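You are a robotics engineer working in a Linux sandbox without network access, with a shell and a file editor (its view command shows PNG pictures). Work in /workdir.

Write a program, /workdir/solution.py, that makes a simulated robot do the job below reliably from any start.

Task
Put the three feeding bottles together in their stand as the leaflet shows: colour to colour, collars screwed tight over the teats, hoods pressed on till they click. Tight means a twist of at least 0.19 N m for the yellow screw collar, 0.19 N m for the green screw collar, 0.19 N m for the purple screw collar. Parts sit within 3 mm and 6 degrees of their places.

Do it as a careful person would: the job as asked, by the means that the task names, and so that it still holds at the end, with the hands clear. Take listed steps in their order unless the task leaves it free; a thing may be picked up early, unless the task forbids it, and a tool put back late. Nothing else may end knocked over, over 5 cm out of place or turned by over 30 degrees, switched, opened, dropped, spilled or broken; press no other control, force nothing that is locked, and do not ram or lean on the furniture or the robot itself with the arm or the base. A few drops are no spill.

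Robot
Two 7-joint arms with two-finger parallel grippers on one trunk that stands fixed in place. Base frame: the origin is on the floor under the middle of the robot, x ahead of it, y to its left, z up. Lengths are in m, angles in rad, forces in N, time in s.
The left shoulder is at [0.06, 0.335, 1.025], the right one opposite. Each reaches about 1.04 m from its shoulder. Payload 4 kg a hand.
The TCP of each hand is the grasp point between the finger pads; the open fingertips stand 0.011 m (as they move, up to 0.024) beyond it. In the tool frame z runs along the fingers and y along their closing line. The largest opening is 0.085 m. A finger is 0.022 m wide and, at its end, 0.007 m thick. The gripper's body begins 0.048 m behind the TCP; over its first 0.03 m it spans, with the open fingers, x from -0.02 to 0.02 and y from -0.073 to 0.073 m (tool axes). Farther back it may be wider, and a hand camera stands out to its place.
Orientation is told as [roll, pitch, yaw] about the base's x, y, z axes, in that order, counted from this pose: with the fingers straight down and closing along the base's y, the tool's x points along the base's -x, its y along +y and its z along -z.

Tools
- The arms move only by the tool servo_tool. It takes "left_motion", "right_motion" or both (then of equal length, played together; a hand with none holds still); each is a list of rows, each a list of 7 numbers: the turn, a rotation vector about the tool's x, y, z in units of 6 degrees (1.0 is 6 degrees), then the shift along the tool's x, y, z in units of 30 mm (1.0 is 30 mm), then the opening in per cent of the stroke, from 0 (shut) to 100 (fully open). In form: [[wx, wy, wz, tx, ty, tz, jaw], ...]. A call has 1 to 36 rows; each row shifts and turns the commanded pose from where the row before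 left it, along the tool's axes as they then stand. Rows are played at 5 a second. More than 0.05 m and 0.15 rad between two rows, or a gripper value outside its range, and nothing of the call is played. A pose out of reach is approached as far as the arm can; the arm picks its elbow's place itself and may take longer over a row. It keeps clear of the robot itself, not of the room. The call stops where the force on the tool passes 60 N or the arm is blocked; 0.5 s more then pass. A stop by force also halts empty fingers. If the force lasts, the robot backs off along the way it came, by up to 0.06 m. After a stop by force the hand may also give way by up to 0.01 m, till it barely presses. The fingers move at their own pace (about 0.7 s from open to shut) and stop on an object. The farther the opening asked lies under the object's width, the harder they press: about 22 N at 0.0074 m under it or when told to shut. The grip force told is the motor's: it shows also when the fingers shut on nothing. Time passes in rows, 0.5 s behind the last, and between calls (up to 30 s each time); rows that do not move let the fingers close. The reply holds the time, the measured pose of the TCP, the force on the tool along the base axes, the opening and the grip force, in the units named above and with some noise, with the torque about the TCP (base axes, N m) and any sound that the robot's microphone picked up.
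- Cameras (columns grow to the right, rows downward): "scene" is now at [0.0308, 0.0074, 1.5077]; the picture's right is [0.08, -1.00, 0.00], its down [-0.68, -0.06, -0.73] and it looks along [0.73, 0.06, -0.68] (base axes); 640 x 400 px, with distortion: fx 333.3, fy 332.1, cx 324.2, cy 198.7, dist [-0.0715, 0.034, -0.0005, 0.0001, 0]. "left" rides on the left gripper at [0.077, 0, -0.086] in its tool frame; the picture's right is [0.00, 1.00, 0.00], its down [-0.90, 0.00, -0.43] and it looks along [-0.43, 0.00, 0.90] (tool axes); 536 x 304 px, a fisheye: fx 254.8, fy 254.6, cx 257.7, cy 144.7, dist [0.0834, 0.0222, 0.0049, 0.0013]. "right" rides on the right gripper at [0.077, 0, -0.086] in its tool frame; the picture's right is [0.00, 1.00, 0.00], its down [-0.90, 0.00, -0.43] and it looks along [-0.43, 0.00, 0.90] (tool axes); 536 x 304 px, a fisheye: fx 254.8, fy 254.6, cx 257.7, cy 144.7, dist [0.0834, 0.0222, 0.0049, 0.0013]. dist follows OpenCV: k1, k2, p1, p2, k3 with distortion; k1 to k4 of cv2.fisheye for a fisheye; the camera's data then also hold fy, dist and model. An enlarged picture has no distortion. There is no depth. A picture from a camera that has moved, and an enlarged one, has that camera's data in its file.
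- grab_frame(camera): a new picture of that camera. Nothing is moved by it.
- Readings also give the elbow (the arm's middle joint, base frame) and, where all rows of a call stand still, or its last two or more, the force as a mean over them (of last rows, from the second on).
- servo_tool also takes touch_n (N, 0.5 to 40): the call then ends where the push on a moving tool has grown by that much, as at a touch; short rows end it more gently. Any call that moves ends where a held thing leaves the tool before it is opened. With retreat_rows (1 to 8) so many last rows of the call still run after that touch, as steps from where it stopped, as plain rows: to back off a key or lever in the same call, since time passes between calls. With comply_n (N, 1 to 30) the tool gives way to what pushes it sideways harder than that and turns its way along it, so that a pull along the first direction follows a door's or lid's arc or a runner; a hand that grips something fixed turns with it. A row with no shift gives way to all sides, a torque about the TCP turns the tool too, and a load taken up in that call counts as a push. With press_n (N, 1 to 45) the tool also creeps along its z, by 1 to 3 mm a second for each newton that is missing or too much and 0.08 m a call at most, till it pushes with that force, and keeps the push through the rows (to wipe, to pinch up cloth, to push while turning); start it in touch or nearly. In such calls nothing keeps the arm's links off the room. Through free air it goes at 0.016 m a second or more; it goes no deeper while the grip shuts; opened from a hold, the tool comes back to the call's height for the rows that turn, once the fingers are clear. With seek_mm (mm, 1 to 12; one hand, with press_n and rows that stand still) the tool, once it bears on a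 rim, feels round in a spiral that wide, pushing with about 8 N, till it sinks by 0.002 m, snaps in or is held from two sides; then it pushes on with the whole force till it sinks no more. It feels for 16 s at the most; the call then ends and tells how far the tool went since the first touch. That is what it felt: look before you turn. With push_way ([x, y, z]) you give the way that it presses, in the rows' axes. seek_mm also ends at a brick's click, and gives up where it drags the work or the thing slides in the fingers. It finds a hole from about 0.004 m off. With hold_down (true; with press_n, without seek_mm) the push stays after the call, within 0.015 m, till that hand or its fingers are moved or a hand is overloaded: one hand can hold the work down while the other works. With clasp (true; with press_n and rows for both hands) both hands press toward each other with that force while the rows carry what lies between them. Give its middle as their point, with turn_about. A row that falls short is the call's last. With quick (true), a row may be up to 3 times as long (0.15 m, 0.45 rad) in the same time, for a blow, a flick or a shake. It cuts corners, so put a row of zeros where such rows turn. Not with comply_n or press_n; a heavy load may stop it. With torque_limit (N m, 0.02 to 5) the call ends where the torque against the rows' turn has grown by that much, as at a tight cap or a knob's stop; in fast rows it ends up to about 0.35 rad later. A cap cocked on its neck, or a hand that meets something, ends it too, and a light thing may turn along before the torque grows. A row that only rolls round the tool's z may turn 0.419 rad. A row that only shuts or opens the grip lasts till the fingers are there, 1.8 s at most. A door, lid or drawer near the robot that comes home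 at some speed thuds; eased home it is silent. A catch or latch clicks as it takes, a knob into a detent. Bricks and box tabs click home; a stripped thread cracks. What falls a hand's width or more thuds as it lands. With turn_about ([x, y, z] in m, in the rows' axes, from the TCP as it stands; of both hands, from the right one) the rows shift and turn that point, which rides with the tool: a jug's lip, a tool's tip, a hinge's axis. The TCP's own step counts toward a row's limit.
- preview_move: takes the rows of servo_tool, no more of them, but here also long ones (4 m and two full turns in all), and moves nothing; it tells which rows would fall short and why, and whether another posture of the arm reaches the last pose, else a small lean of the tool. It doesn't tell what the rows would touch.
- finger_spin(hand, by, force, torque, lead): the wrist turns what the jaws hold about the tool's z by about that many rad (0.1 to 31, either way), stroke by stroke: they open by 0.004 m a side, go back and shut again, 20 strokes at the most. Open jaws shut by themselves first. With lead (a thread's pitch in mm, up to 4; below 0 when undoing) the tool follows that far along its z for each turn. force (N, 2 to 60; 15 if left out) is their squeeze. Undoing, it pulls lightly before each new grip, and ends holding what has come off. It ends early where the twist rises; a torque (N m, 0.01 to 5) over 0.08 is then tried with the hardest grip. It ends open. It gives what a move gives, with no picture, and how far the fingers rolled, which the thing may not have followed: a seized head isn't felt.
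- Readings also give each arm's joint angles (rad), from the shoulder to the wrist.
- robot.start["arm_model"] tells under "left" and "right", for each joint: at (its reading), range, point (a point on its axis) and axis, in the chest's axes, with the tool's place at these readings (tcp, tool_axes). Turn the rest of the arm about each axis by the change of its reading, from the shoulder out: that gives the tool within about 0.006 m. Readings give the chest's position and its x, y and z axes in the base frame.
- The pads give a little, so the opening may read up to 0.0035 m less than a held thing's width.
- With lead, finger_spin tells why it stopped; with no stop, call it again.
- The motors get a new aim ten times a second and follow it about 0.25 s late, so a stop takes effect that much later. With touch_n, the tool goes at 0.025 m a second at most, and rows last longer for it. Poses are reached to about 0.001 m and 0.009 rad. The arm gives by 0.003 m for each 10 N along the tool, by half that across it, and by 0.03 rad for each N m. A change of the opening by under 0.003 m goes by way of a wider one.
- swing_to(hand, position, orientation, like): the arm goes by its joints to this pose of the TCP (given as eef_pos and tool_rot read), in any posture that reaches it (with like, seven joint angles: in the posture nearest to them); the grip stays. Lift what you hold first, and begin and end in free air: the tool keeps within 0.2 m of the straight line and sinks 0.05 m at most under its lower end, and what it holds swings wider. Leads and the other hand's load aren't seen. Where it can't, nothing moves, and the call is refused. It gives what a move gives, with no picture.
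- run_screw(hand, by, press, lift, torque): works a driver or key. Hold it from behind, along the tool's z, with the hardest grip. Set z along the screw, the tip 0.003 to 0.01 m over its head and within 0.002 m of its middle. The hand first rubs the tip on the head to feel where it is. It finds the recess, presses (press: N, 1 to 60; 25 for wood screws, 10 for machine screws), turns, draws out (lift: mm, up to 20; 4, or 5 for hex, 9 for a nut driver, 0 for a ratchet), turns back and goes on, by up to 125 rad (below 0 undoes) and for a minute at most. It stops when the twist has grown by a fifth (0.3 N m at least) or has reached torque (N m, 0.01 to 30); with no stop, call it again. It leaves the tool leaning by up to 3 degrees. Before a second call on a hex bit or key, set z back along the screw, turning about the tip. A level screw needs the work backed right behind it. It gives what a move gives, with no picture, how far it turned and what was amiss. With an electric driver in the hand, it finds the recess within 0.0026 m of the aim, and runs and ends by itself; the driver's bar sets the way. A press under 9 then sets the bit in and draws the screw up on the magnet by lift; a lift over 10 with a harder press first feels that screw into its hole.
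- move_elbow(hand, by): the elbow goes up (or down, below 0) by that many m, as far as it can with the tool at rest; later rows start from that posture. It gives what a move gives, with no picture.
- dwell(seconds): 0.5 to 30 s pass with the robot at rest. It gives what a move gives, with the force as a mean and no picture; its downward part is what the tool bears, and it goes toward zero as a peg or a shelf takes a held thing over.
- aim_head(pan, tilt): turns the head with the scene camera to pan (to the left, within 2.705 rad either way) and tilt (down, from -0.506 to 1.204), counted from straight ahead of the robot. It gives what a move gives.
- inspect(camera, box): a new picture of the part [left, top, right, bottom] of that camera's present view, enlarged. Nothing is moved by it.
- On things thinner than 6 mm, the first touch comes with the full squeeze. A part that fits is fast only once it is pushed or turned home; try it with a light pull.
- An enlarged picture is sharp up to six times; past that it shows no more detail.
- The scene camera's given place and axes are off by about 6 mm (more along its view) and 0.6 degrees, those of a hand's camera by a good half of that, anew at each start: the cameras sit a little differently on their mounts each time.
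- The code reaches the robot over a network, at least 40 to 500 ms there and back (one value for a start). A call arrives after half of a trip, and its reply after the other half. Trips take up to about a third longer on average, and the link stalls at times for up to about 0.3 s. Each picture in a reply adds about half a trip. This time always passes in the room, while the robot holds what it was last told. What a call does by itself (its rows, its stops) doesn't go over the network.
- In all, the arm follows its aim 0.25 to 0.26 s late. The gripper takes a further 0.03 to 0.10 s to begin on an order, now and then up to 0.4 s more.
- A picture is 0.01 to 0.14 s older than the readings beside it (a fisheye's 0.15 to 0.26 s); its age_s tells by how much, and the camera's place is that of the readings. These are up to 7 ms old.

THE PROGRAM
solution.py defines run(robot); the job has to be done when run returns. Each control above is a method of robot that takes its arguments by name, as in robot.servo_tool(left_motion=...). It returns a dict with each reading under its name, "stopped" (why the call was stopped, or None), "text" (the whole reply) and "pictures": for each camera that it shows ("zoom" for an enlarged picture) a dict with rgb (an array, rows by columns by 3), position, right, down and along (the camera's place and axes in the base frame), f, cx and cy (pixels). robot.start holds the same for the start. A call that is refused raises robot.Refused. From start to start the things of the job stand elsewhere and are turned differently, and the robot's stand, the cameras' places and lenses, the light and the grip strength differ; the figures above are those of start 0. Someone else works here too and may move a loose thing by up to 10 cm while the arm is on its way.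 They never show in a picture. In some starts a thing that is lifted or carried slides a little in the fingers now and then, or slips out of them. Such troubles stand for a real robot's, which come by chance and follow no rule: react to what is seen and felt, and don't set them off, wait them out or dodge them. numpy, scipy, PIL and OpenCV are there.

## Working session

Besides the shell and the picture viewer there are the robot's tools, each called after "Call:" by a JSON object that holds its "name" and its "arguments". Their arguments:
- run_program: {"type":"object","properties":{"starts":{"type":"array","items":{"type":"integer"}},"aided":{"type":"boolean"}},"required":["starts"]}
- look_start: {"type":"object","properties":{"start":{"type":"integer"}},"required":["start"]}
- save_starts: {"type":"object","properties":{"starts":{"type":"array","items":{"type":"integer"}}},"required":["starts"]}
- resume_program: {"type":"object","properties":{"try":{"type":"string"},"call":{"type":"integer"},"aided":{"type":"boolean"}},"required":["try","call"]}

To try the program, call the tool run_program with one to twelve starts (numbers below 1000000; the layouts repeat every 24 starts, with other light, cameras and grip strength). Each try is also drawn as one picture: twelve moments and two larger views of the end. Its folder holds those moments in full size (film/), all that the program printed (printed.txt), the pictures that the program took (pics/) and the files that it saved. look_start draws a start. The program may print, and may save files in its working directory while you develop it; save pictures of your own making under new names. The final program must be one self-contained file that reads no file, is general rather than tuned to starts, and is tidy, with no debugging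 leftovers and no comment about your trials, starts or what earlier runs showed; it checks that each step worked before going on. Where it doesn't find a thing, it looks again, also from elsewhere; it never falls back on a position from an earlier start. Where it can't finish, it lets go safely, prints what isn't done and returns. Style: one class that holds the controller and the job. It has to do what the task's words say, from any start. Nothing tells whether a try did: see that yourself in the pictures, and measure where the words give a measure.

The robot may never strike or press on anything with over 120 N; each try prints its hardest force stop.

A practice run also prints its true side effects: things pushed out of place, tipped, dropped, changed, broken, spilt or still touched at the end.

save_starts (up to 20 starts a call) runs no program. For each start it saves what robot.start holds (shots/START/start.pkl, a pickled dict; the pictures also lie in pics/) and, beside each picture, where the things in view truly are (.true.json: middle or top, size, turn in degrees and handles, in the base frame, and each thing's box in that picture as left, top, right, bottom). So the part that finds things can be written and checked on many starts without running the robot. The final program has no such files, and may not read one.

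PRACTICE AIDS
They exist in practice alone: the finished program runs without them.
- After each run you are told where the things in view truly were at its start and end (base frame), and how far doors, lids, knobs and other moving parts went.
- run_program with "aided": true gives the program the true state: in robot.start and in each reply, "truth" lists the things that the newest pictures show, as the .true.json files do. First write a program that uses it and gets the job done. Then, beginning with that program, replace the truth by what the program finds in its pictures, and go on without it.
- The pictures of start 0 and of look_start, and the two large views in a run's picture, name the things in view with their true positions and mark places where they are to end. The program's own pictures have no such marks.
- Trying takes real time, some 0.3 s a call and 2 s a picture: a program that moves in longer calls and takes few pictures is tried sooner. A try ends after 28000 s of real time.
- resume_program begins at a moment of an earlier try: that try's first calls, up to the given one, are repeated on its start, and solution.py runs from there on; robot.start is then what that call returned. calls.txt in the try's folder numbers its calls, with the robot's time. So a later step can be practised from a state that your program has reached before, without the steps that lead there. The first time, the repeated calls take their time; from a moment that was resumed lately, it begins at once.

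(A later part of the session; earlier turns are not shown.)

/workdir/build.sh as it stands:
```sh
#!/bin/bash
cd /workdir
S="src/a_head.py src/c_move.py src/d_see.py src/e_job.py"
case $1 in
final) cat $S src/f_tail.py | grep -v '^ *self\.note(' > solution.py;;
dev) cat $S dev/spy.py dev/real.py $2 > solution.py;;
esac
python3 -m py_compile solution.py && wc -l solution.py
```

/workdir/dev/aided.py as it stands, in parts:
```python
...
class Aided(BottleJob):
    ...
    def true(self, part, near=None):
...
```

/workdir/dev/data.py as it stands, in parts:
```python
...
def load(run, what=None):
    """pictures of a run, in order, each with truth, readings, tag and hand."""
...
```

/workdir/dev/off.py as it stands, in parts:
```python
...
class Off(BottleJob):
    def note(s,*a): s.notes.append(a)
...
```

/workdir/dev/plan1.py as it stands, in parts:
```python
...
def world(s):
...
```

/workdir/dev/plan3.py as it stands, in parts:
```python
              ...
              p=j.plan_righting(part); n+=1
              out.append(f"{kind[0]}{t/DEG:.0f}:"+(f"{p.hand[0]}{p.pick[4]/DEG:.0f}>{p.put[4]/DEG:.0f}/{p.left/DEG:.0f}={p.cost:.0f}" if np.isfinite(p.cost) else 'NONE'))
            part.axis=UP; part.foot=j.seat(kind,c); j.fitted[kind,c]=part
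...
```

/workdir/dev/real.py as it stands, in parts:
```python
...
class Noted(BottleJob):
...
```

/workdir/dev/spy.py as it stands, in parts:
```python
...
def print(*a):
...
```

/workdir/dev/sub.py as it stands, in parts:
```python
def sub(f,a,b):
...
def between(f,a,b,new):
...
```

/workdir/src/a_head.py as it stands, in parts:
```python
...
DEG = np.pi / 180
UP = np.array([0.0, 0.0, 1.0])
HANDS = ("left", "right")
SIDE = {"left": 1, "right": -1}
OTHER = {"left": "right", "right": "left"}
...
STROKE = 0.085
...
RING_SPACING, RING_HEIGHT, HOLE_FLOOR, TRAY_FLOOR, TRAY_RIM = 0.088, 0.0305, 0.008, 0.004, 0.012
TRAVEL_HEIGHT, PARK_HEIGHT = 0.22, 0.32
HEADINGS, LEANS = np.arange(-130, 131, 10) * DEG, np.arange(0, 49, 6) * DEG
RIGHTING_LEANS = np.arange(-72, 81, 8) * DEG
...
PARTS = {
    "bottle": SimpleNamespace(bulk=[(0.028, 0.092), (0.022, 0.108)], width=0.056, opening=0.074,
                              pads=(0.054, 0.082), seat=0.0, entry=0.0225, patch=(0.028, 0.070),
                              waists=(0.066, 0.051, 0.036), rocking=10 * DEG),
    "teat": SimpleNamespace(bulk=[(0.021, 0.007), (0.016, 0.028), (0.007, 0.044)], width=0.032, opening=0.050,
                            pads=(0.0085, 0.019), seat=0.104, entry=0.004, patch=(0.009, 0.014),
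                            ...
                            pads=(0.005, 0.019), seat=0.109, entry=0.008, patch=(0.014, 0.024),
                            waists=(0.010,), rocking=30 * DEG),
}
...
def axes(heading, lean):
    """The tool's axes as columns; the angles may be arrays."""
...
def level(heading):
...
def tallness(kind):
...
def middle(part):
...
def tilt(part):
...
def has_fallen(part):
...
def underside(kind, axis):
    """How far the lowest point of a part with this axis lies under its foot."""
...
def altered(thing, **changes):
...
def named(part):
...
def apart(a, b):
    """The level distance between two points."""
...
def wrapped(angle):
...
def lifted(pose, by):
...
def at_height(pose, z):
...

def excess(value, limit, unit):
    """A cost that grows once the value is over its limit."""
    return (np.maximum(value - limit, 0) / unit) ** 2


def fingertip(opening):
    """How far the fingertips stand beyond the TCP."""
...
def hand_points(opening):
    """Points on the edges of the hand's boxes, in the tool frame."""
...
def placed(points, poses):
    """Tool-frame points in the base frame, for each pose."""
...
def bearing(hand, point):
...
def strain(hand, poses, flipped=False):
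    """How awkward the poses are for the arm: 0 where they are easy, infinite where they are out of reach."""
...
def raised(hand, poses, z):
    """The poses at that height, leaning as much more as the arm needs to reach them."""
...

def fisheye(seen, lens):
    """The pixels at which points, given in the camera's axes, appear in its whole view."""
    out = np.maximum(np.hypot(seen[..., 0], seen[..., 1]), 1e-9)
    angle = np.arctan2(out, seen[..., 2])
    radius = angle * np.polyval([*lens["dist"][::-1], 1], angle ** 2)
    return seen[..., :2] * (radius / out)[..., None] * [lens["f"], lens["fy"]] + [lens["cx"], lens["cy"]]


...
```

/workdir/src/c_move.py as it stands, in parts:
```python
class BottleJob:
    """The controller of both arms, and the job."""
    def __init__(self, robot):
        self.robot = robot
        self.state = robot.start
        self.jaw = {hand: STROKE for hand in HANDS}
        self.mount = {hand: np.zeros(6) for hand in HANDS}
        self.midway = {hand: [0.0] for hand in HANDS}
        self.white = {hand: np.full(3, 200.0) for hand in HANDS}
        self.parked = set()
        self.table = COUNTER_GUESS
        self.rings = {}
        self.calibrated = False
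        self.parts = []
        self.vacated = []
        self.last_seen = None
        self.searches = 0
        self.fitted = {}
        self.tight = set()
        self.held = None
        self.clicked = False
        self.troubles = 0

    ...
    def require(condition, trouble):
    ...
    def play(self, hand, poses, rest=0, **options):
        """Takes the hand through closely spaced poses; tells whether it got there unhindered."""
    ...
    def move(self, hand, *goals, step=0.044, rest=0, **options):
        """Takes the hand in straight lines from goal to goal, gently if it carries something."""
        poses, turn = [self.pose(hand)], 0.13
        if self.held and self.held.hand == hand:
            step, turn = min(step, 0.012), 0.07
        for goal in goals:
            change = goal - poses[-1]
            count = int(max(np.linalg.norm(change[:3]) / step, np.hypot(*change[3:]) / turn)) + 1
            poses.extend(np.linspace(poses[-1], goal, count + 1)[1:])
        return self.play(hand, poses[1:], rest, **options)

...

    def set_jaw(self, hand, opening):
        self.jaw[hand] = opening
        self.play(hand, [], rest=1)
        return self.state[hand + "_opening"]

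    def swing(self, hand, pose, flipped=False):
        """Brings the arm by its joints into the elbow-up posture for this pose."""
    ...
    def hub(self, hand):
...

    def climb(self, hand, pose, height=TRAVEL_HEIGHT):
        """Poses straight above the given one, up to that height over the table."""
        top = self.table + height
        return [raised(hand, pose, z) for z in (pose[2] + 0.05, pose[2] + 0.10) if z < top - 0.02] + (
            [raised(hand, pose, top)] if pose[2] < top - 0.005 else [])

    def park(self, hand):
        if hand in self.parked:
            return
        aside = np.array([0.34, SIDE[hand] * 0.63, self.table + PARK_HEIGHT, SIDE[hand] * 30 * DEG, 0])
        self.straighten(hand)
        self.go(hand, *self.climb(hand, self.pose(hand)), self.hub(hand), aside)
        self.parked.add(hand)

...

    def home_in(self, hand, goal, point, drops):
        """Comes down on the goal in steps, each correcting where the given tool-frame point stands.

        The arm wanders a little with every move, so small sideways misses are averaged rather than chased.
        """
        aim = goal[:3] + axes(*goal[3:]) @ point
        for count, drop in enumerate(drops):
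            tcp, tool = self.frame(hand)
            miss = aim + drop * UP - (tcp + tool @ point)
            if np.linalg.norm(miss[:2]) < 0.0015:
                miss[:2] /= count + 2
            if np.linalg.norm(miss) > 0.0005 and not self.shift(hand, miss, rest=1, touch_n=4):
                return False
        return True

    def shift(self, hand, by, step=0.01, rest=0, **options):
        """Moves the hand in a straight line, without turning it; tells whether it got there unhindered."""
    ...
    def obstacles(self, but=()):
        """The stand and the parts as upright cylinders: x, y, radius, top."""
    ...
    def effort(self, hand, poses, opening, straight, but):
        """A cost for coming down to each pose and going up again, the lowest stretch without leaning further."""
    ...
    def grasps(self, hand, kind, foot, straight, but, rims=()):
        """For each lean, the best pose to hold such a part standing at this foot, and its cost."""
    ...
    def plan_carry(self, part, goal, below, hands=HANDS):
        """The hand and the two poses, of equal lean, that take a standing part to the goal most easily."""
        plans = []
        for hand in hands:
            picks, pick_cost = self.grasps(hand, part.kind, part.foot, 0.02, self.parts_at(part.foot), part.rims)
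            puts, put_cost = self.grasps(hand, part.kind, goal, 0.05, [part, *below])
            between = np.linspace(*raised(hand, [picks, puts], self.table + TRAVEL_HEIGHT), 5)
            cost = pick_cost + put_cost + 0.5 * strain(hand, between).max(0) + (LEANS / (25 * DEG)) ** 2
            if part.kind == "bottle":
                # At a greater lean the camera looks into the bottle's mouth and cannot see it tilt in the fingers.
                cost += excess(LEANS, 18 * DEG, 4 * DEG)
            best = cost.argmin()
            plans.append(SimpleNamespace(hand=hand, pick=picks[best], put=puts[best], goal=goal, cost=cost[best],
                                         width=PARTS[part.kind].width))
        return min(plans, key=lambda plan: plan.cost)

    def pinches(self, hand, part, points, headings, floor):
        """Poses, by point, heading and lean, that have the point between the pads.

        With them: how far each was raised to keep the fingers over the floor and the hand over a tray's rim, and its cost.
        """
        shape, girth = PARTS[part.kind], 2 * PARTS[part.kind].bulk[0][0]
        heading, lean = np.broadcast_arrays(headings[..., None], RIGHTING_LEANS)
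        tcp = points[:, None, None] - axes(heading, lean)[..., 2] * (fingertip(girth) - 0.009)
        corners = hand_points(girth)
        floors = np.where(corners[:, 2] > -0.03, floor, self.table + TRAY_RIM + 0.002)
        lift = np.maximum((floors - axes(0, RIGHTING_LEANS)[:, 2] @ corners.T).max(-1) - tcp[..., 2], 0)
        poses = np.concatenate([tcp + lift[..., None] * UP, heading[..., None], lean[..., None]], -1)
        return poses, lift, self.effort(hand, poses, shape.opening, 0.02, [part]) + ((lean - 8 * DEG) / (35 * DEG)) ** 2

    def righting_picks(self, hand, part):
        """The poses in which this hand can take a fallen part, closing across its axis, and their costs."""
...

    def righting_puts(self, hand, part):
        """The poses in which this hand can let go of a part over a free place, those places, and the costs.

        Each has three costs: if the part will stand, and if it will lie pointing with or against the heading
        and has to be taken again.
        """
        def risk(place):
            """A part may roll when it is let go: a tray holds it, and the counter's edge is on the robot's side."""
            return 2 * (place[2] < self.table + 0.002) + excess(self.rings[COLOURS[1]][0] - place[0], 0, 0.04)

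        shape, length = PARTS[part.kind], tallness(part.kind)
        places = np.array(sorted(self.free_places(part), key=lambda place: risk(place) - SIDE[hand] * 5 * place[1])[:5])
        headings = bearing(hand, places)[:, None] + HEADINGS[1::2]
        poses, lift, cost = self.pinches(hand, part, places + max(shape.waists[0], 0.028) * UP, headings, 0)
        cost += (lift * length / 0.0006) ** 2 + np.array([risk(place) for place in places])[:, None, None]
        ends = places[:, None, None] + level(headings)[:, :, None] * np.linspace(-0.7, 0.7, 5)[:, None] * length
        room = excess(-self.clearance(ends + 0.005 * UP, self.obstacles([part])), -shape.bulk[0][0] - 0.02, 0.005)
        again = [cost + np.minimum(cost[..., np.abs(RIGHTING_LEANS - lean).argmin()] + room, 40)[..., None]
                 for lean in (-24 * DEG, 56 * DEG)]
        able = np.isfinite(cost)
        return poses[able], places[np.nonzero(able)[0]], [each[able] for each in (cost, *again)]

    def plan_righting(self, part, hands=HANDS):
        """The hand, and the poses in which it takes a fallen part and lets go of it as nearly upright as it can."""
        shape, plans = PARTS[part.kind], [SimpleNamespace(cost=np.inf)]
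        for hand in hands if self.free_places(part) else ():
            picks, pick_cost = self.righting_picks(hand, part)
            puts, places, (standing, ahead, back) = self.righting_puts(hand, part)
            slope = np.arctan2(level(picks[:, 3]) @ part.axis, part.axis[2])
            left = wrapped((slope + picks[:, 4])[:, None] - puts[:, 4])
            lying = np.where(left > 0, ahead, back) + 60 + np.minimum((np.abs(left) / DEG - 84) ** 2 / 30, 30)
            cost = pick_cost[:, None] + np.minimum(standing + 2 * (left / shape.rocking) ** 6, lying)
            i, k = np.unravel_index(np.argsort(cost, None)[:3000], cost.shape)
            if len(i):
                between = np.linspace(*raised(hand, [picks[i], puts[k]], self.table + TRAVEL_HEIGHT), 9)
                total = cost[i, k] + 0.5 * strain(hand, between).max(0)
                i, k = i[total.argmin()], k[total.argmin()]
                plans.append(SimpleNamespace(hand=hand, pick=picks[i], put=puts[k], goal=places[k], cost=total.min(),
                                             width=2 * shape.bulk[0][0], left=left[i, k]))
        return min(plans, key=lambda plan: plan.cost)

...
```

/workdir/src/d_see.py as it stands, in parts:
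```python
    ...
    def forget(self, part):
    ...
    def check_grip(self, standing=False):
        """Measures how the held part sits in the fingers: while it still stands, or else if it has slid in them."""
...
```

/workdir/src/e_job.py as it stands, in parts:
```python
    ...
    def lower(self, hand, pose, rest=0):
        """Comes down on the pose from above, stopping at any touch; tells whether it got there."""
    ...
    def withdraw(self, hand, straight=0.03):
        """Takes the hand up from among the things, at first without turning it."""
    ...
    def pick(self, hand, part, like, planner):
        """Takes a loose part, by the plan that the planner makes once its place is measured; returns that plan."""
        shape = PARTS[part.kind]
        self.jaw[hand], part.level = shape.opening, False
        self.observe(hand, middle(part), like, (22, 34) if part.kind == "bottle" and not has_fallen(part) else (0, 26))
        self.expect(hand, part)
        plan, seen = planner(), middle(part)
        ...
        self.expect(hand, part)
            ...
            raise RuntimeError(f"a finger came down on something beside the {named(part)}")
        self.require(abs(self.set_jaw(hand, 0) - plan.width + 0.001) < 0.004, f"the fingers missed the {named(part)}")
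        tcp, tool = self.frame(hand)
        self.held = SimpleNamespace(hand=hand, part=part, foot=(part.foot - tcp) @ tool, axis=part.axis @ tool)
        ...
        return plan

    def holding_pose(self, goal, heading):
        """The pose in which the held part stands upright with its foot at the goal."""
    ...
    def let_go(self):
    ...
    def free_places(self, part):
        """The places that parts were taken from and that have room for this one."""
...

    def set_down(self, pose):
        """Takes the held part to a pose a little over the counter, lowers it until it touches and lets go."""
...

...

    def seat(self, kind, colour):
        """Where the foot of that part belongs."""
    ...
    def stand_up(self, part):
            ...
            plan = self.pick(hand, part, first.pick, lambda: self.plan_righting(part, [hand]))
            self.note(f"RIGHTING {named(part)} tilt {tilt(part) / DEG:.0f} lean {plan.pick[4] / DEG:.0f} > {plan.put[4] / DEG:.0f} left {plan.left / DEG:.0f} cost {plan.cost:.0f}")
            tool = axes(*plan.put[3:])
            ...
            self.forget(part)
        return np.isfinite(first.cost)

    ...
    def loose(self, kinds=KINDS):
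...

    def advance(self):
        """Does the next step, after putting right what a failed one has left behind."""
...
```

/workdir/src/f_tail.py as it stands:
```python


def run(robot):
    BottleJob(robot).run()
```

```bash
cd /workdir; cat > dev/r1.py <<'E'
import os; os.environ['OMP_NUM_THREADS']='1'; os.environ['OPENBLAS_NUM_THREADS']='1'
exec(open('/workdir/dev/plan2.py').read().split("if __name__=='__main__':\n  for s in map(int,sys.argv[1:]):\n    j=world(s); out=[]; t0=time.time()\n    out.append")[0])
np.set_printoptions(precision=3,suppress=True,linewidth=200)
def case(s,kind,colour,home,foot,axis,extra=()):
    j=world(s); part=min([p for p in j.loose([kind]) if p.colour==colour],key=lambda p:apart(p.foot,np.array(home)))
    j.vacated.append(part.foot.copy()); part.foot=np.array(foot); part.axis=np.array(axis)
    print('rings',j.rings); print([(named(p),p.foot.round(3).tolist()) for p in j.parts if apart(p.foot,part.foot)<.2])
    for h in HANDS:
        a,c=j.righting_picks(h,part); p,pl,cs=j.righting_puts(h,part)
        print(h,len(a),'leans',sorted(set(np.round(a[:,4]/DEG))),c.min() if len(c) else None,len(p))
    p=j.plan_righting(part); print(p)
    return j,part
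case(6,'bottle','green',(.655,.15,0),[0.4924,0.0743,0.928],[-0.0907,0.9959,0])
case(1,'teat',None,(.6075,.368,0),[0.6112,0.3701,0.926],[-0.034,-0.921,-0.388])
E
python3 dev/r1.py; cat dev/plan1.py | head -20
```

```text
rings {'yellow': array([0.558, 0.284, 0.93 ]), 'green': array([0.56 , 0.196, 0.93 ]), 'purple': array([0.562, 0.108, 0.93 ])}
[('green bottle', [0.492, 0.074, 0.928]), ('yellow hood', [0.452, 0.128, 0.9]), ('green collar', [0.502, -0.005, 0.904]), ('green hood', [0.589, -0.092, 0.904]), ('purple collar', [0.501, -0.091, 0.904])]
left 0 leans [] None 115
right 0 leans [] None 43
namespace(cost=inf)
rings {'yellow': array([0.719, 0.016, 0.93 ]), 'green': array([ 0.647, -0.034,  0.93 ]), 'purple': array([ 0.575, -0.084,  0.93 ])}
[('yellow bottle', [0.702, 0.282, 0.904]), ('teat', [0.611, 0.37, 0.926]), ('green bottle', [0.702, 0.196, 0.904]), ('purple bottle', [0.702, 0.368, 0.904]), ('teat', [0.583, 0.489, 0.9])]
left 0 leans [] None 93
right 0 leans [] None 16
namespace(cost=inf)
import sys,time; sys.path.insert(0,'/workdir')
exec(open('/workdir/src/a_head.py').read()+open('/workdir/src/c_move.py').read())
from layouts import things
import pickle
np.set_printoptions(precision=3,suppress=True)
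H={'bottle':.054,'teat':.022,'collar':.0105,'hood':.023}
def world(s):
    j=BottleJob(SimpleNamespace(start=pickle.load(open(f'/workdir/shots/{s}/start.pkl','rb'))))
    for t in things(s):
        n=t['name']
        if 'stand' in n:
            for k,c in enumerate(COLOURS): j.rings[c]=np.array([*t['centre'][:2],.9305])+(k-1)*.088*level(t['yaw']*DEG)
        kind='teat' if 'teat' in n else 'collar' if 'screw collar' in n else 'hood' if 'hood' in n else 'bottle' if 'feeding' in n and 'clear' not in n else None
        if kind: j.parts.append(SimpleNamespace(kind=kind,colour=None if kind=='teat' else n.split()[0],foot=np.array(t['centre'])-H[kind]*UP,axis=UP,rims=[]))
    return j
if __name__=='__main__':
  for s in map(int,sys.argv[1:]):
    j=world(s); out=[]; t0=time.time()
    for kind in KINDS:
        for c in COLOURS:
```

```bash
cd /workdir; ls runs/027_start6/pics | head -8; python3 - <<'E'
import json,glob
for t in json.load(open(glob.glob('/workdir/shots/6/pics/*scene.true.json')[0])) if True else []:
    print(t if isinstance(t,str) else {k:t[k] for k in t if k in('name','size')})
E
cat dev/pics.py
```

```text
000_left.json
000_left.png
000_right.json
000_right.png
000_scene.json
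000_scene.png
008_right.json
008_right.png
time_s
things
"""pics.py run n1 n2 ... : montage of the pictures taken at these logged call numbers (a-b for ranges)"""
import sys,glob,re,os; sys.path.insert(0,'/workdir')
from mont import mont
def files(run):
    d=glob.glob(f'/workdir/runs/{run}*')[0]
    fs=[f for f in sorted(glob.glob(d+'/pics/*.png'),key=lambda f:int(os.path.basename(f).split('_')[0])) if not os.path.basename(f).startswith('000')]
    ns=[int(m) for m in re.findall(r'#(\d+) (?:grab_frame|inspect) \{',open(d+'/log.txt').read())]
    return dict(zip(ns,fs))
if __name__=='__main__':
    out=[];lab=[]
    for a in sys.argv[3:]:
        if 'start' in a: F=files(a); run=a; continue
        lo,hi=map(int,(a.split('-')*2)[:2])
        for n in F:
            if lo<=n<=hi: out.append(F[n]); lab.append(f'{run} #{n}')
    mont(out,'/workdir/view/b.png',int(sys.argv[1]),float(sys.argv[2]),lab)
```

```bash
cd /workdir; python3 dev/pics.py 3 0.8 027_start6 6-14 329-331; python3 - <<'E'
import json,glob
for t in json.load(open(glob.glob('/workdir/shots/6/pics/*scene.true.json')[0]))['things']:
    if 'stand' in t['name'] or 'tray' in t['name']: print(t)
E
```

```text
{'name': 'bottle stand', 'centre': [0.56, 0.196, 0.915], 'size': [0.26, 0.084, 0.03], 'yaw': -89.0, 'tilt': 0, 'foot_top_z': [0.9, 0.93], 'box': [255, 180, 368, 231]}
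{'name': 'collar tray', 'centre': [0.545, -0.092, 0.906], 'size': [0.265, 0.185, 0.012], 'yaw': -91.0, 'tilt': 0, 'foot_top_z': [0.9, 0.912], 'box': [369, 196, 505, 290]}
```

View /workdir/view/b.png

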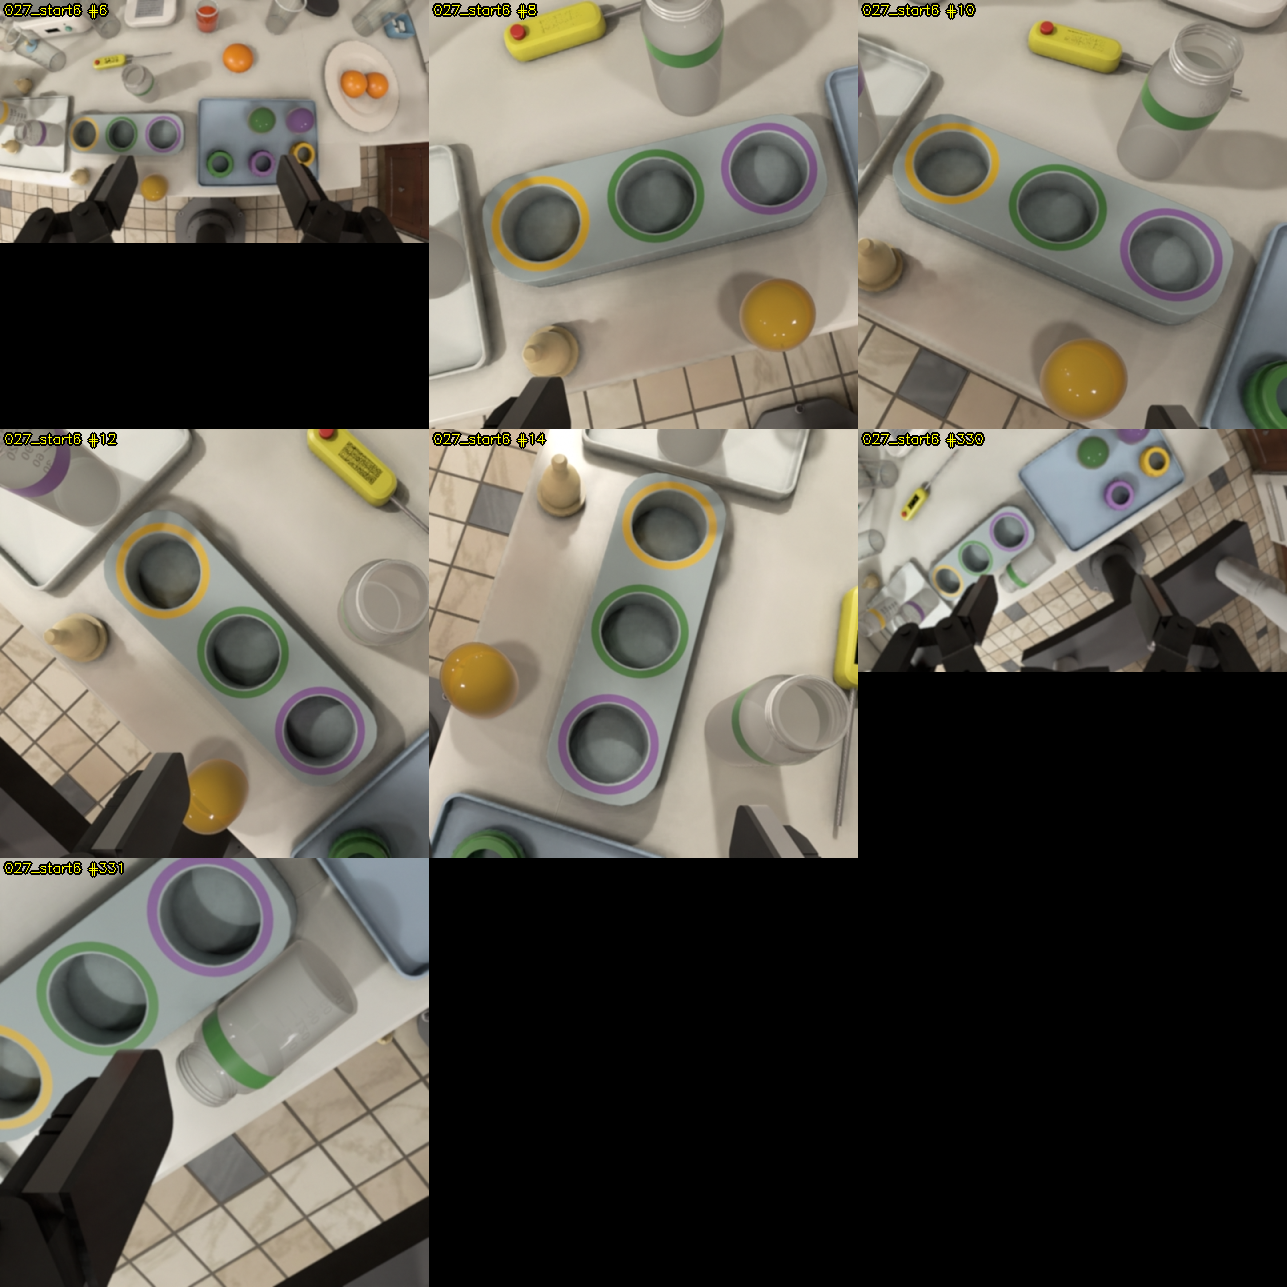

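```bash
cd /workdir; (sed -n '346,366p;403,413p;430,442p' runs/027_start6/log.txt) | sed -E 's/ T \[[^]]*\]//; s/ q \[[^]]*\]//' | cut -c1-230
```

```text
#234 [683.3|777] servo l n=10 [0.4526, 0.2867, 0.9977] h102.0 l-56.0 r0.1 F [-0.2, 0.2, -0.3] o 0.0703 g 0.1 {'touch_n': 4}  
#235 inspect {'camera': 'left', 'box': [142, 0, 368, 212]}
NOTE LOCATE yellow hood moved [0.4 0.6  2.0] tilt 179.7 level False score 0.55 | ERR [ 0.5 -0.6 -0.2] tilt 180
#236 [686.4|779] servo l n=5 [0.4495, 0.2916, 0.9601] h101.9 l-56.1 r0.0 F [-0.8, 0.0, 0.2] o 0.0703 g 0.2 {'touch_n': 4}  
#237 [687.7|780] servo l n=3 [0.4507, 0.2881, 0.9499] h101.9 l-56.1 r0.0 F [0.3, 0.5, 0.3] o 0.0703 g 0.0 {'touch_n': 4}  
#238 [689.5|781] servo l n=1 [0.4505, 0.2878, 0.9503] h101.8 l-55.6 r0.0 F [0.8, 0.8, -1.1] o 0.0557 g 40.4   
#239 [690.8|782] servo l n=3 [0.4509, 0.2885, 0.9694] h101.9 l-55.6 r0.1 F [0.5, -0.2, -0.4] o 0.0557 g 40.5   
#240 [694.5|785] servo l n=15 [0.4527, 0.2909, 1.12] h101.8 l-55.7 r-0.1 F [-0.4, 0.4, -0.1] o 0.0557 g 40.1   
NOTE RIGHTING yellow hood tilt 180 lean -56 > 80 left 43 cost 35
#241 [702.4|790] servo l n=36 [0.4924, -0.0038, 1.1199] h44.4 l76.5 r-0.1 F [0.0, -0.3, -0.2] o 0.0557 g 40.5   
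#242 [703.3|791] servo l n=1 [0.496, -0.0129, 1.1195] h42.3 l79.8 r0.2 F [1.2, 0.0, -0.3] o 0.0557 g 40.5   
#243 [710.9|797] servo l n=17 [0.4936, -0.0122, 0.9518] h42.2 l80.0 r-0.2 F [0.0, 0.5, -0.1] o 0.0557 g 40.0 {'touch_n': 4}  
#244 [712.2|798] servo l n=1 [0.4936, -0.0121, 0.9521] h42.3 l79.9 r-0.2 F [0.0, -0.2, -0.1] o 0.0705 g 0.0   
#245 [713.7|798] servo l n=4 [0.4933, -0.0123, 0.9816] h42.3 l79.9 r-0.2 F [-0.1, 0.7, 0.7] o 0.0705 g 0.1   
#246 [716.0|800] servo l n=8 [0.4925, -0.0113, 1.1195] h42.2 l79.6 r0.1 F [0.6, 0.4, 0.5] o 0.0705 g 0.1   
#247 [719.1|801] servo l n=11 [0.4924, -0.0123, 1.1198] h42.6 l0.5 r0.1 F [0.1, 0.3, -0.2] o 0.0705 g 0.1   
#248 [723.9|803] servo l n=20 [0.4679, 0.148, 1.1799] h-78.1 l35.0 r0.0 F [-0.1, 0.4, 0.6] o 0.0851 g 0.1   
#249 grab_frame {'camera': 'left'}
#250 inspect {'camera': 'left', 'box': [168, 49, 254, 135]}
NOTE recognise hood yellow [0.57   0.009  0.9256] -> hood [0.5647 0.0123 0.948 ] tilt 166 score 0.72
NOTE colour hood yellow strength 1.02 off -0.06
NOTE LOCATE yellow hood moved [ 0.0 -0.4  1.5] tilt 179.4 level False score 0.58 | ERR [ 0.2  0.8 -0.4] tilt 180
#277 [839.2|906] servo l n=5 [0.4611, 0.0706, 0.9597] h-142.6 l-56.1 r-0.1 F [-0.1, 1.1, 0.4] o 0.0705 g 0.1 {'touch_n': 4}  
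#278 [840.5|906] servo l n=3 [0.4592, 0.0666, 0.9494] h-142.6 l-56.1 r-0.1 F [0.1, 0.1, -0.5] o 0.0705 g 0.0 {'touch_n': 4}  
#279 [842.3|908] servo l n=1 [0.4592, 0.0666, 0.9497] h-142.6 l-56.1 r-0.1 F [0.2, 0.7, 0.0] o 0.0558 g 40.3   
#280 [843.6|909] servo l n=3 [0.4582, 0.0665, 0.9697] h-142.5 l-56.0 r-0.2 F [-0.3, -1.2, -0.3] o 0.0558 g 40.5   
#281 [847.3|911] servo l n=15 [0.4582, 0.0669, 1.1186] h-142.5 l-56.0 r-0.2 F [0.4, -0.7, 0.1] o 0.0558 g 39.7   
NOTE RIGHTING yellow hood tilt 179 lean -56 > 80 left 43 cost 34
#282 [855.2|917] servo l n=36 [0.4812, 0.0183, 1.1192] h-27.6 l28.1 r-0.2 F [-0.8, 0.0, -1.1] o 0.0558 g 40.6   
#283 [860.3|922] servo l n=22 [0.4947, -0.0131, 1.1197] h42.7 l80.0 r0.1 F [0.5, 0.0, 0.2] o 0.0558 g 41.0   
#284 [868.0|928] servo l n=17 [0.4949, -0.0118, 0.9527] h42.5 l79.9 r0.1 F [-0.1, -0.5, -0.2] o 0.0558 g 40.0 {'touch_n': 4}  
#285 [869.0|929] servo l n=1 [0.4949, -0.0118, 0.953] h42.5 l79.9 r0.1 F [-0.4, 0.0, -0.5] o 0.0703 g 0.0   
NOTE LOCATE yellow hood moved [0.4 0.1 1.4] tilt 179.0 level False score 0.79 | ERR [ 0.3  0.1 -1. ] tilt 180
#297 [907.9|970] servo l n=5 [0.5559, 0.0102, 0.9532] h27.6 l71.9 r-0.1 F [-0.6, 0.1, -0.2] o 0.0702 g 0.1 {'touch_n': 4}  
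#298 [909.2|971] servo l n=3 [0.5559, 0.0104, 0.943] h27.6 l71.9 r-0.0 F [-0.1, -0.7, 0.1] o 0.0702 g 0.1 {'touch_n': 4}  
#299 [911.0|972] servo l n=1 [0.5559, 0.0104, 0.943] h27.6 l71.9 r-0.0 F [0.1, -0.1, -0.6] o 0.0559 g 40.6   
#300 [912.3|973] servo l n=3 [0.5562, 0.0096, 0.9627] h27.8 l71.8 r-0.0 F [0.0, 0.6, -0.1] o 0.0559 g 40.7   
#301 [916.8|977] servo l n=15 [0.5558, 0.0112, 1.1185] h27.7 l71.9 r-0.0 F [-0.4, 0.1, -0.7] o 0.0559 g 40.5   
NOTE RIGHTING yellow hood tilt 179 lean 72 > -72 left -35 cost 40
#302 [924.7|984] servo l n=36 [0.4749, 0.265, 1.1191] h101.3 l-48.8 r0.1 F [-0.6, 0.6, -0.5] o 0.0559 g 40.7   
#303 [927.5|986] servo l n=7 [0.4591, 0.3129, 1.1199] h115.5 l-71.9 r0.0 F [0.1, -0.5, -0.3] o 0.0559 g 40.6   
#304 [934.1|991] servo l n=15 [0.4598, 0.3103, 0.9769] h116.0 l-72.0 r-0.0 F [0.5, -0.5, 0.2] o 0.0559 g 40.6 {'touch_n': 4}  
#305 [935.2|992] servo l n=1 [0.4599, 0.3104, 0.977] h115.9 l-71.9 r0.0 F [-0.2, -0.5, 0.7] o 0.0704 g 0.0   
#306 [936.7|993] servo l n=4 [0.4587, 0.3111, 1.007] h116.0 l-71.9 r0.0 F [0.1, 0.0, -0.3] o 0.0704 g 0.1   
#307 [938.6|994] servo l n=6 [0.4584, 0.3121, 1.1198] h116.0 l-71.7 r0.0 F [0.5, 0.1, -0.5] o 0.0704 g 0.0   
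```

```bash
cd /workdir; cat dev/sub.py; cat > /tmp/e1.py <<'E'
exec(open('/workdir/dev/sub.py').read())
A,C,J='src/a_head.py','src/c_move.py','src/e_job.py'
sub(A,'width=0.032, opening=0.050','width=0.032, opening=0.056')
sub(A,'waists=(0.010,), rocking=30 * DEG','waists=(0.010,), rocking=27 * DEG')
sub(A,'''def excess(value''','''def in_steps(poses, step, turn):
    """Closely spaced poses along the straight lines from the first pose through the others."""
    steps = []
    for start, goal in zip(poses, poses[1:]):
        count = int(max(np.linalg.norm((goal - start)[:3]) / step, np.hypot(*(goal - start)[3:]) / turn)) + 1
        steps.extend(np.linspace(start, goal, count + 1)[1:])
    return steps


def excess(value''')
sub(A,'''def fisheye(''','''def route(hand, start, goal):
    """Poses that lead from one high pose to another: straight if the arm can do that, else at one steady lean."""
    ways = [[goal]] + [[np.r_[start[:4], lean], np.r_[goal[:4], lean], goal] for lean in (start[4], goal[4], 20 * DEG)]
    return min(ways, key=lambda way: np.isinf(strain(hand, np.array(in_steps([start, *way], 0.02, 0.07)))).sum())


def fisheye(''')
sub(C,'''        self.parked = set()
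''','''        self.parked = set()
        self.stuck = set()
''')
between(C,'        poses, turn = [self.pose(hand)], 0.13','    def set_jaw','''        step, turn = (min(step, 0.012), 0.07) if self.held and self.held.hand == hand else (step, 0.13)
        return self.play(hand, in_steps([self.pose(hand), *goals], step, turn), rest, **options)

    def go(self, hand, *goals, **options):
        """A move through free air, which has to arrive."""
        self.move(hand, *goals, **options)
        self.require(not self.state["stopped"], f"the {hand} hand was stopped on its way")
        miss = self.pose(hand) - goals[-1]
        if np.linalg.norm(miss[:3]) > 0.012 or np.abs(miss[3:]).max() > 0.05:
            self.stuck.add(hand)
            raise RuntimeError(f"the {hand} hand did not get where it was sent")

''')
between(C,'    def park(self, hand):','    def home_in','''    def way(self, hand, goal):
        """The poses that lead up from where the hand is, across over the top of everything and down to the goal."""
        up = [self.hub(hand)] if hand in self.parked else self.climb(hand, self.pose(hand))
        down = self.climb(hand, goal)[::-1] + [goal]
        return up + route(hand, up[-1] if up else self.pose(hand), down[0]) + down[1:]

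    def park(self, hand):
        if hand in self.parked:
            return
        aside = np.array([0.34, SIDE[hand] * 0.63, self.table + PARK_HEIGHT, SIDE[hand] * 30 * DEG, 0])
        self.straighten(hand)
        self.go(hand, *self.way(hand, self.hub(hand)), aside)
        self.parked.add(hand)

    def straighten(self, hand):
        """Brings the arm back to its usual posture if it has got stuck or has wound itself up."""
        joints = self.state[hand + "_joint angles"]
        if hand in self.stuck or abs(joints[2]) > 1.2 or abs(joints[4]) > 2.4 or joints[5] < 0:
            self.move(hand, *self.way(hand, self.hub(hand)))
            self.require(not self.state["stopped"], f"the {hand} hand was stopped on its way")
            self.stuck.discard(hand)
            self.swing(hand, self.hub(hand))

    def travel(self, hand, goal, **options):
        """Takes the hand to the goal with the other hand out of the way."""
        self.park(OTHER[hand])
        self.straighten(hand)
        self.go(hand, *self.way(hand, goal), **options)

''')
sub(C,'''    def climb(self, hand, pose, height=TRAVEL_HEIGHT):
        """Poses straight above the given one, up to that height over the table."""
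        top = self.table + height
''','''    def climb(self, hand, pose):
        """Poses straight above the given one, up to the height for travelling."""
        top = self.table + TRAVEL_HEIGHT
''')
sub(C,'''put=puts[best], goal=goal, cost=cost[best],
                                         width=PARTS[part.kind].width))''','''put=puts[best], goal=goal, cost=cost[best]))''')
sub(C,'''cost=total.min(),
                                             width=2 * shape.bulk[0][0], left=left[i, k]))''','''cost=total.min()))
                self.note(f"plan {hand} left {left[i, k] / DEG:.0f} pick cost {pick_cost[i]:.0f} total {total.min():.0f}")''')
between(C,'    def pinches(','    def righting_puts','''    def pinches(self, hand, part, points, headings, floors):
        """Poses, by point, heading and lean, that have the point between the pads.

        With them: how far each was raised to keep the fingertips over that point's floor and the hand over
        a tray's rim, and its cost.
        """
        shape, girth = PARTS[part.kind], 2 * PARTS[part.kind].bulk[0][0]
        heading, lean = np.broadcast_arrays(headings[..., None], RIGHTING_LEANS)
        tcp = points[:, None, None] - axes(heading, lean)[..., 2] * (fingertip(girth) - 0.009)
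        corners = hand_points(girth)
        floors = np.where(corners[:, 2] > -0.03, floors[:, None, None, None], self.table + TRAY_RIM + 0.002)
        lift = np.maximum((floors - axes(0, RIGHTING_LEANS)[:, 2] @ corners.T).max(-1) - tcp[..., 2], 0)
        poses = np.concatenate([tcp + lift[..., None] * UP, heading[..., None], lean[..., None]], -1)
        return poses, lift, self.effort(hand, poses, shape.opening, 0.02, [part]) + ((lean - 8 * DEG) / (35 * DEG)) ** 2

    def righting_picks(self, hand, part):
        """The poses in which this hand can take a fallen part, and their costs.

        The fingers close across its axis, or askew if there is no room for that; beside the stand, they can
        take a bottle by its upper half.
        """
        shape, inverted = PARTS[part.kind], tilt(part) > 165 * DEG
        centre = part.foot + shape.waists[0] * part.axis
        under = [top for *spot, radius, top in self.obstacles([part])
                 if top < centre[2] and apart(centre[:2], spot) < radius + 0.01]
        floor = max(part.foot[2] - underside(part.kind, part.axis) + 0.004, max(under, default=0) + 0.002,
                    self.table + TRAY_RIM + 0.0015 if part.rims else 0)
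        askews = [0] if inverted else [0, 12, -12] if part.kind == "bottle" else [0, 22, -22, 45, -45, 67, -67, 90]
        floors = {floor, max(floor, self.table + RING_HEIGHT + 0.001) if part.kind == "bottle" else floor}
        waist, askew, floors = np.array(list(product(shape.waists, np.array(askews) * DEG, floors))).T
        points = part.foot + np.outer(waist + (tallness(part.kind) / 2 - waist) * np.sin(askew) ** 2, part.axis)
        ahead = bearing(hand, points)[:, None]
        lengthwise = wrapped(np.arctan2(part.axis[1], part.axis[0]) + askew[:, None] + [0, np.pi] - ahead)
        poses, lift, cost = self.pinches(hand, part, points, ahead + (HEADINGS if inverted else lengthwise), floors)
        cost += (lift / 0.006) ** 2 + (70 * (shape.waists[0] - waist + np.abs(askew)))[:, None, None]
        able = np.isfinite(cost) & (lift < 0.014)
        return poses[able], cost[able]

''')
sub(C,'''poses, lift, cost = self.pinches(hand, part, places + max(shape.waists[0], 0.028) * UP, headings, 0)''','''points = places + max(shape.waists[0], 0.028) * UP
        poses, lift, cost = self.pinches(hand, part, points, headings, places[:, 2])''')
sub(C,'''slope = np.arctan2(level(picks[:, 3]) @ part.axis, part.axis[2])''','''slope = np.copysign(tilt(part), level(picks[:, 3]) @ part.axis)''')
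sub(J,'''        self.require(abs(self.set_jaw(hand, 0) - plan.width + 0.001) < 0.004, f"the fingers missed the {named(part)}")
''','''        narrowest, widest = ((shape.width / 3, 2 * shape.bulk[0][0] + 0.005) if has_fallen(part)
                             else (shape.width - 0.005, shape.width + 0.003))
        self.require(narrowest < self.set_jaw(hand, 0) < widest, f"the fingers missed the {named(part)}")
''')
between(J,'    def set_down(self','    def seat(self','''    def set_down(self, place, heading, lean):
        """Lowers the held part over a place until it touches and lets go; a tipped one has to be found anew."""
        hand, part, tool = self.held.hand, self.held.part, axes(heading, lean)
        turned = altered(part, foot=tool @ self.held.foot, axis=tool @ self.held.axis)
        bottom = at_height(middle(turned), turned.foot[2] - underside(part.kind, turned.axis))
        pose, tipped = np.r_[place + 0.012 * UP - bottom, heading, lean], has_fallen(part) or has_fallen(turned)
        self.travel(hand, raised(hand, pose, self.table + TRAVEL_HEIGHT))
        body = hand_points(STROKE)
        room = placed(body[body[:, 2] < -0.05], pose)[:, 2].min() - self.table - TRAY_RIM
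        if self.lower(hand, lifted(pose, max(-room, 0))) and room > 0.002:
            self.shift(hand, -min(room, 0.024) * UP, step=0.0015, touch_n=3)
        self.let_go()
        if tipped:
            self.forget(part)
            self.go(hand, raised(hand, self.pose(hand) * [1, 1, 1, 1, 0], self.pose(hand)[2]))

    def put_down(self):
        """Puts the held part on the free place that is easiest to get at, standing if the grip allows it."""
        hand, part = self.held.hand, self.held.part
        self.check_grip()
        lean = np.clip(self.holding_pose(part.foot, 0.0)[4], LEANS[0] - 8 * DEG, LEANS[-1] + 8 * DEG)
        nearest, options = np.abs(LEANS - lean).argmin(), []
        for place in self.free_places(part) or [at_height(part.foot, self.table)]:
            poses, costs = self.grasps(hand, part.kind, place, 0.02, [part])
            options.append((min(costs[nearest], 1e3) + apart(place, self.pose(hand)[:3]), place, poses[nearest, 3]))
        self.set_down(*min(options, key=lambda option: option[0])[1:], lean)

''')
between(J,'            self.note(f"RIGHTING','        return np.isfinite(first.cost)','''            self.note(f"RIGHTING {named(part)} tilt {tilt(part) / DEG:.0f} lean {plan.pick[4] / DEG:.0f} > {plan.put[4] / DEG:.0f} cost {plan.cost:.0f} askew {np.arcsin(self.held.axis[1]) / DEG:.0f}")
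            self.set_down(plan.goal, *plan.put[3:])
''')
between(J,'        if self.held and self.held.hand == hand:\n            self.withdraw','    def advance','''        holding = self.held and self.held.hand == hand
        if self.jaw[hand] == 0 and not holding:
            self.set_jaw(hand, min(self.state[hand + "_opening"] + 0.012, STROKE))
        if hand in self.stuck:
            self.straighten(hand)
        self.withdraw(hand)
        if holding:
            self.put_down()

''')
E
python3 /tmp/e1.py; grep -n "travel(.*height\|climb(.*,.*,.*)" src/*.py | grep -v "self.pose(hand))" ; python3 dev/r1.py 2>&1 | tail -12
```

```text
def sub(f,a,b):
    f='/workdir/'+f; s=open(f).read(); assert s.count(a)==1,(f,s.count(a),a); open(f,'w').write(s.replace(a,b))
def between(f,a,b,new):
    f='/workdir/'+f; s=open(f).read(); i=s.index(a); k=s.index(b,i) if b else len(s); open(f,'w').write(s[:i]+new+s[k:])
src/c_move.py:120:    def climb(self, hand, pose):
rings {'yellow': array([0.719, 0.016, 0.93 ]), 'green': array([ 0.647, -0.034,  0.93 ]), 'purple': array([ 0.575, -0.084,  0.93 ])}
[('yellow bottle', [0.702, 0.282, 0.904]), ('teat', [0.611, 0.37, 0.926]), ('green bottle', [0.702, 0.196, 0.904]), ('purple bottle', [0.702, 0.368, 0.904]), ('teat', [0.583, 0.489, 0.9])]
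left 72 leans [np.float64(-48.0), np.float64(-40.0), np.float64(-32.0), np.float64(-24.0), np.float64(-16.0), np.float64(-8.0), np.float64(0.0), np.float64(8.0), np.float64(16.0), np.float64(24.0), np.float64(32.0), np.float64(40.0), np.float64(48.0), np.float64(56.0), np.float64(64.0)] 27.087050072549406 91
right 9 leans [np.float64(40.0), np.float64(48.0), np.float64(56.0), np.float64(64.0)] 28.6406387324637 16
Traceback (most recent call last):
  File "/workdir/dev/r1.py", line 14, in <module>
    case(1,'teat',None,(.6075,.368,0),[0.6112,0.3701,0.926],[-0.034,-0.921,-0.388])
    ~~~~^^^^^^^^^^^^^^^^^^^^^^^^^^^^^^^^^^^^^^^^^^^^^^^^^^^^^^^^^^^^^^^^^^^^^^^^^^^
  File "/workdir/dev/r1.py", line 11, in case
    p=j.plan_righting(part); print(p)
  File "<string>", line 707, in plan_righting
AttributeError: 'BottleJob' object has no attribute 'note'
```

```bash
cd /workdir; sed -i 's/^def world(s):/BottleJob.note=lambda s,*a: None\ndef world(s):/' dev/plan1.py; sed -i "s/sorted(set(np.round(a\[:,4\]\/DEG)))/sorted(set(np.round(a[:,4]\/DEG).astype(int).tolist()))/" dev/r1.py; python3 dev/r1.py 2>&1 | grep -v "^rings\|^\[("; sed -i 's|/{p.left/DEG:.0f}||' dev/plan3.py; (timeout 500 python3 dev/plan3.py 0 1 2 3 4 5 > /tmp/a.txt & timeout 500 python3 dev/plan3.py 6 7 8 9 10 11 > /tmp/b.txt; wait); cat /tmp/a.txt /tmp/b.txt
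```

```text
left 0 leans [] None 115
right 0 leans [] None 43
namespace(cost=inf)
left 72 leans [-48, -40, -32, -24, -16, -8, 0, 8, 16, 24, 32, 40, 48, 56, 64] 27.087050072549406 91
right 9 leans [40, 48, 56, 64] 28.6406387324637 16
namespace(hand='left', pick=array([ 0.607,  0.352,  0.931, -1.992, -0.838]), put=array([ 0.607,  0.376,  0.941, -0.987,  0.838]), goal=array([0.612, 0.368, 0.904]), cost=np.float64(32.9134467112857))
0 b90:l32>32=92 b90:l-16>72=11 t112:l40>-56=5 t112:l-32>64=8 c180:l64>-72=19 c90:l8>56=43 h180:l72>-72=39 h180:r72>-72=39 3.2s
1 b90:l8>8=126 b90:l72>-8=20 t112:l40>-56=8 t112:l32>-56=53 c180:r64>-72=28 c180:r64>-72=21 h127:r0>80=69 h180:r80>-64=38 3.0s
2 b90:l16>-64=16 b90:r-40>48=11 t112:l32>-56=10 t112:l32>-56=13 c90:r24>72=39 c180:l64>-72=19 h127:l8>-32=79 h180:l80>-72=31 4.2s
3 b90:l-16>64=14 b90:l-8>72=34 t112:l-48>40=6 t112:l-40>48=14 c180:l64>-72=16 c180:l64>-72=20 h180:r-32>64=79 h180:l80>-72=31 4.0s
4 b90:r40>32=89 b90:l-40>48=14 t112:r64>-24=25 t112:l56>-32=81 c90:r24>-40=4 c180:r64>-72=20 h180:r56>-32=86 h180:r80>-72=32 3.3s
5 b90:l-8>80=9 b90:l48>-40=6 t112:l-32>56=7 t112:l-48>40=5 c90:l8>56=10 c180:l64>-72=18 h127:r-24>72=17 h127:r-32>64=13 3.6s
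6 b90:l32>-48=25 b90:l64>-24=8 t112:l0>80=32 t112:l-32>56=8 c90:l48>-16=5 c180:l64>-72=18 h127:l-56>48=8 h180:r80>-72=32 3.9s
7 b90:l0>0=103 b90:l-8>72=22 t112:l-48>48=7 t112:l0>72=56 c180:r-48>80=20 c180:r64>-72=24 h180:l72>-72=35 h180:r72>-72=45 4.0s
8 b90:l8>0=106 b90:l32>-48=13 t112:l-8>80=28 t112:l32>-56=6 c180:l56>-72=25 c90:r-16>48=2 h180:l72>-72=39 h180:l80>-72=29 3.8s
9 b90:l0>80=33 b90:l-24>64=7 t112:l24>-64=32 t112:l-24>64=17 c180:r64>-72=20 c90:l32>-32=2 h127:r-8>80=36 h180:r72>-72=40 3.7s
10 b90:l8>0=105 b90:l24>32=120 t112:l24>-64=12 t112:l-16>72=16 c180:l64>-72=17 c180:r64>-72=21 h180:l72>-72=48 h180:l80>-72=30 3.5s
11 b90:l-8>0=122 b90:l48>-32=15 t112:l-32>64=7 t112:l56>-40=45 c90:r-32>32=4 c90:r0>56=5 h180:r-48>48=73 h180:r64>-72=64 3.8s
```

```bash
cd /workdir; sed -i "s/    print('rings',j.rings)/    j.parts=[p for p in j.parts if p is part or apart(p.foot,middle(part))>.045]\n    print('rings',j.rings)/" dev/r1.py; python3 dev/r1.py 2>&1 | grep -v "^rings\|^\[(" | head -3
cat >> dev/real.py <<'E'
import pickle as _pickle
def _attempt(self, action, _old=BottleJob.attempt):
    ok = _old(self, action)
    if not ok: _pickle.dump({k: v for k, v in vars(self).items() if k not in ('robot', 'state')} | {'read': {k: v for k, v in self.state.items() if k != 'pictures'}}, open(f'state{self.robot.n}.pkl', 'wb'))
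    return ok
Noted.attempt = _attempt
E
./build.sh dev
```

```text
left 54 leans [-8, 0, 8] 8.579268237867126 115
right 32 leans [-8, 0, 8] 10.19636872080871 43
namespace(hand='left', pick=array([ 0.486,  0.142,  0.953,  1.662, -0.14 ]), put=array([0.651, 0.143, 0.969, 0.748, 1.257]), goal=array([0.659, 0.15 , 0.9  ]), cost=np.float64(21.921393475507344))
1671 solution.py
```

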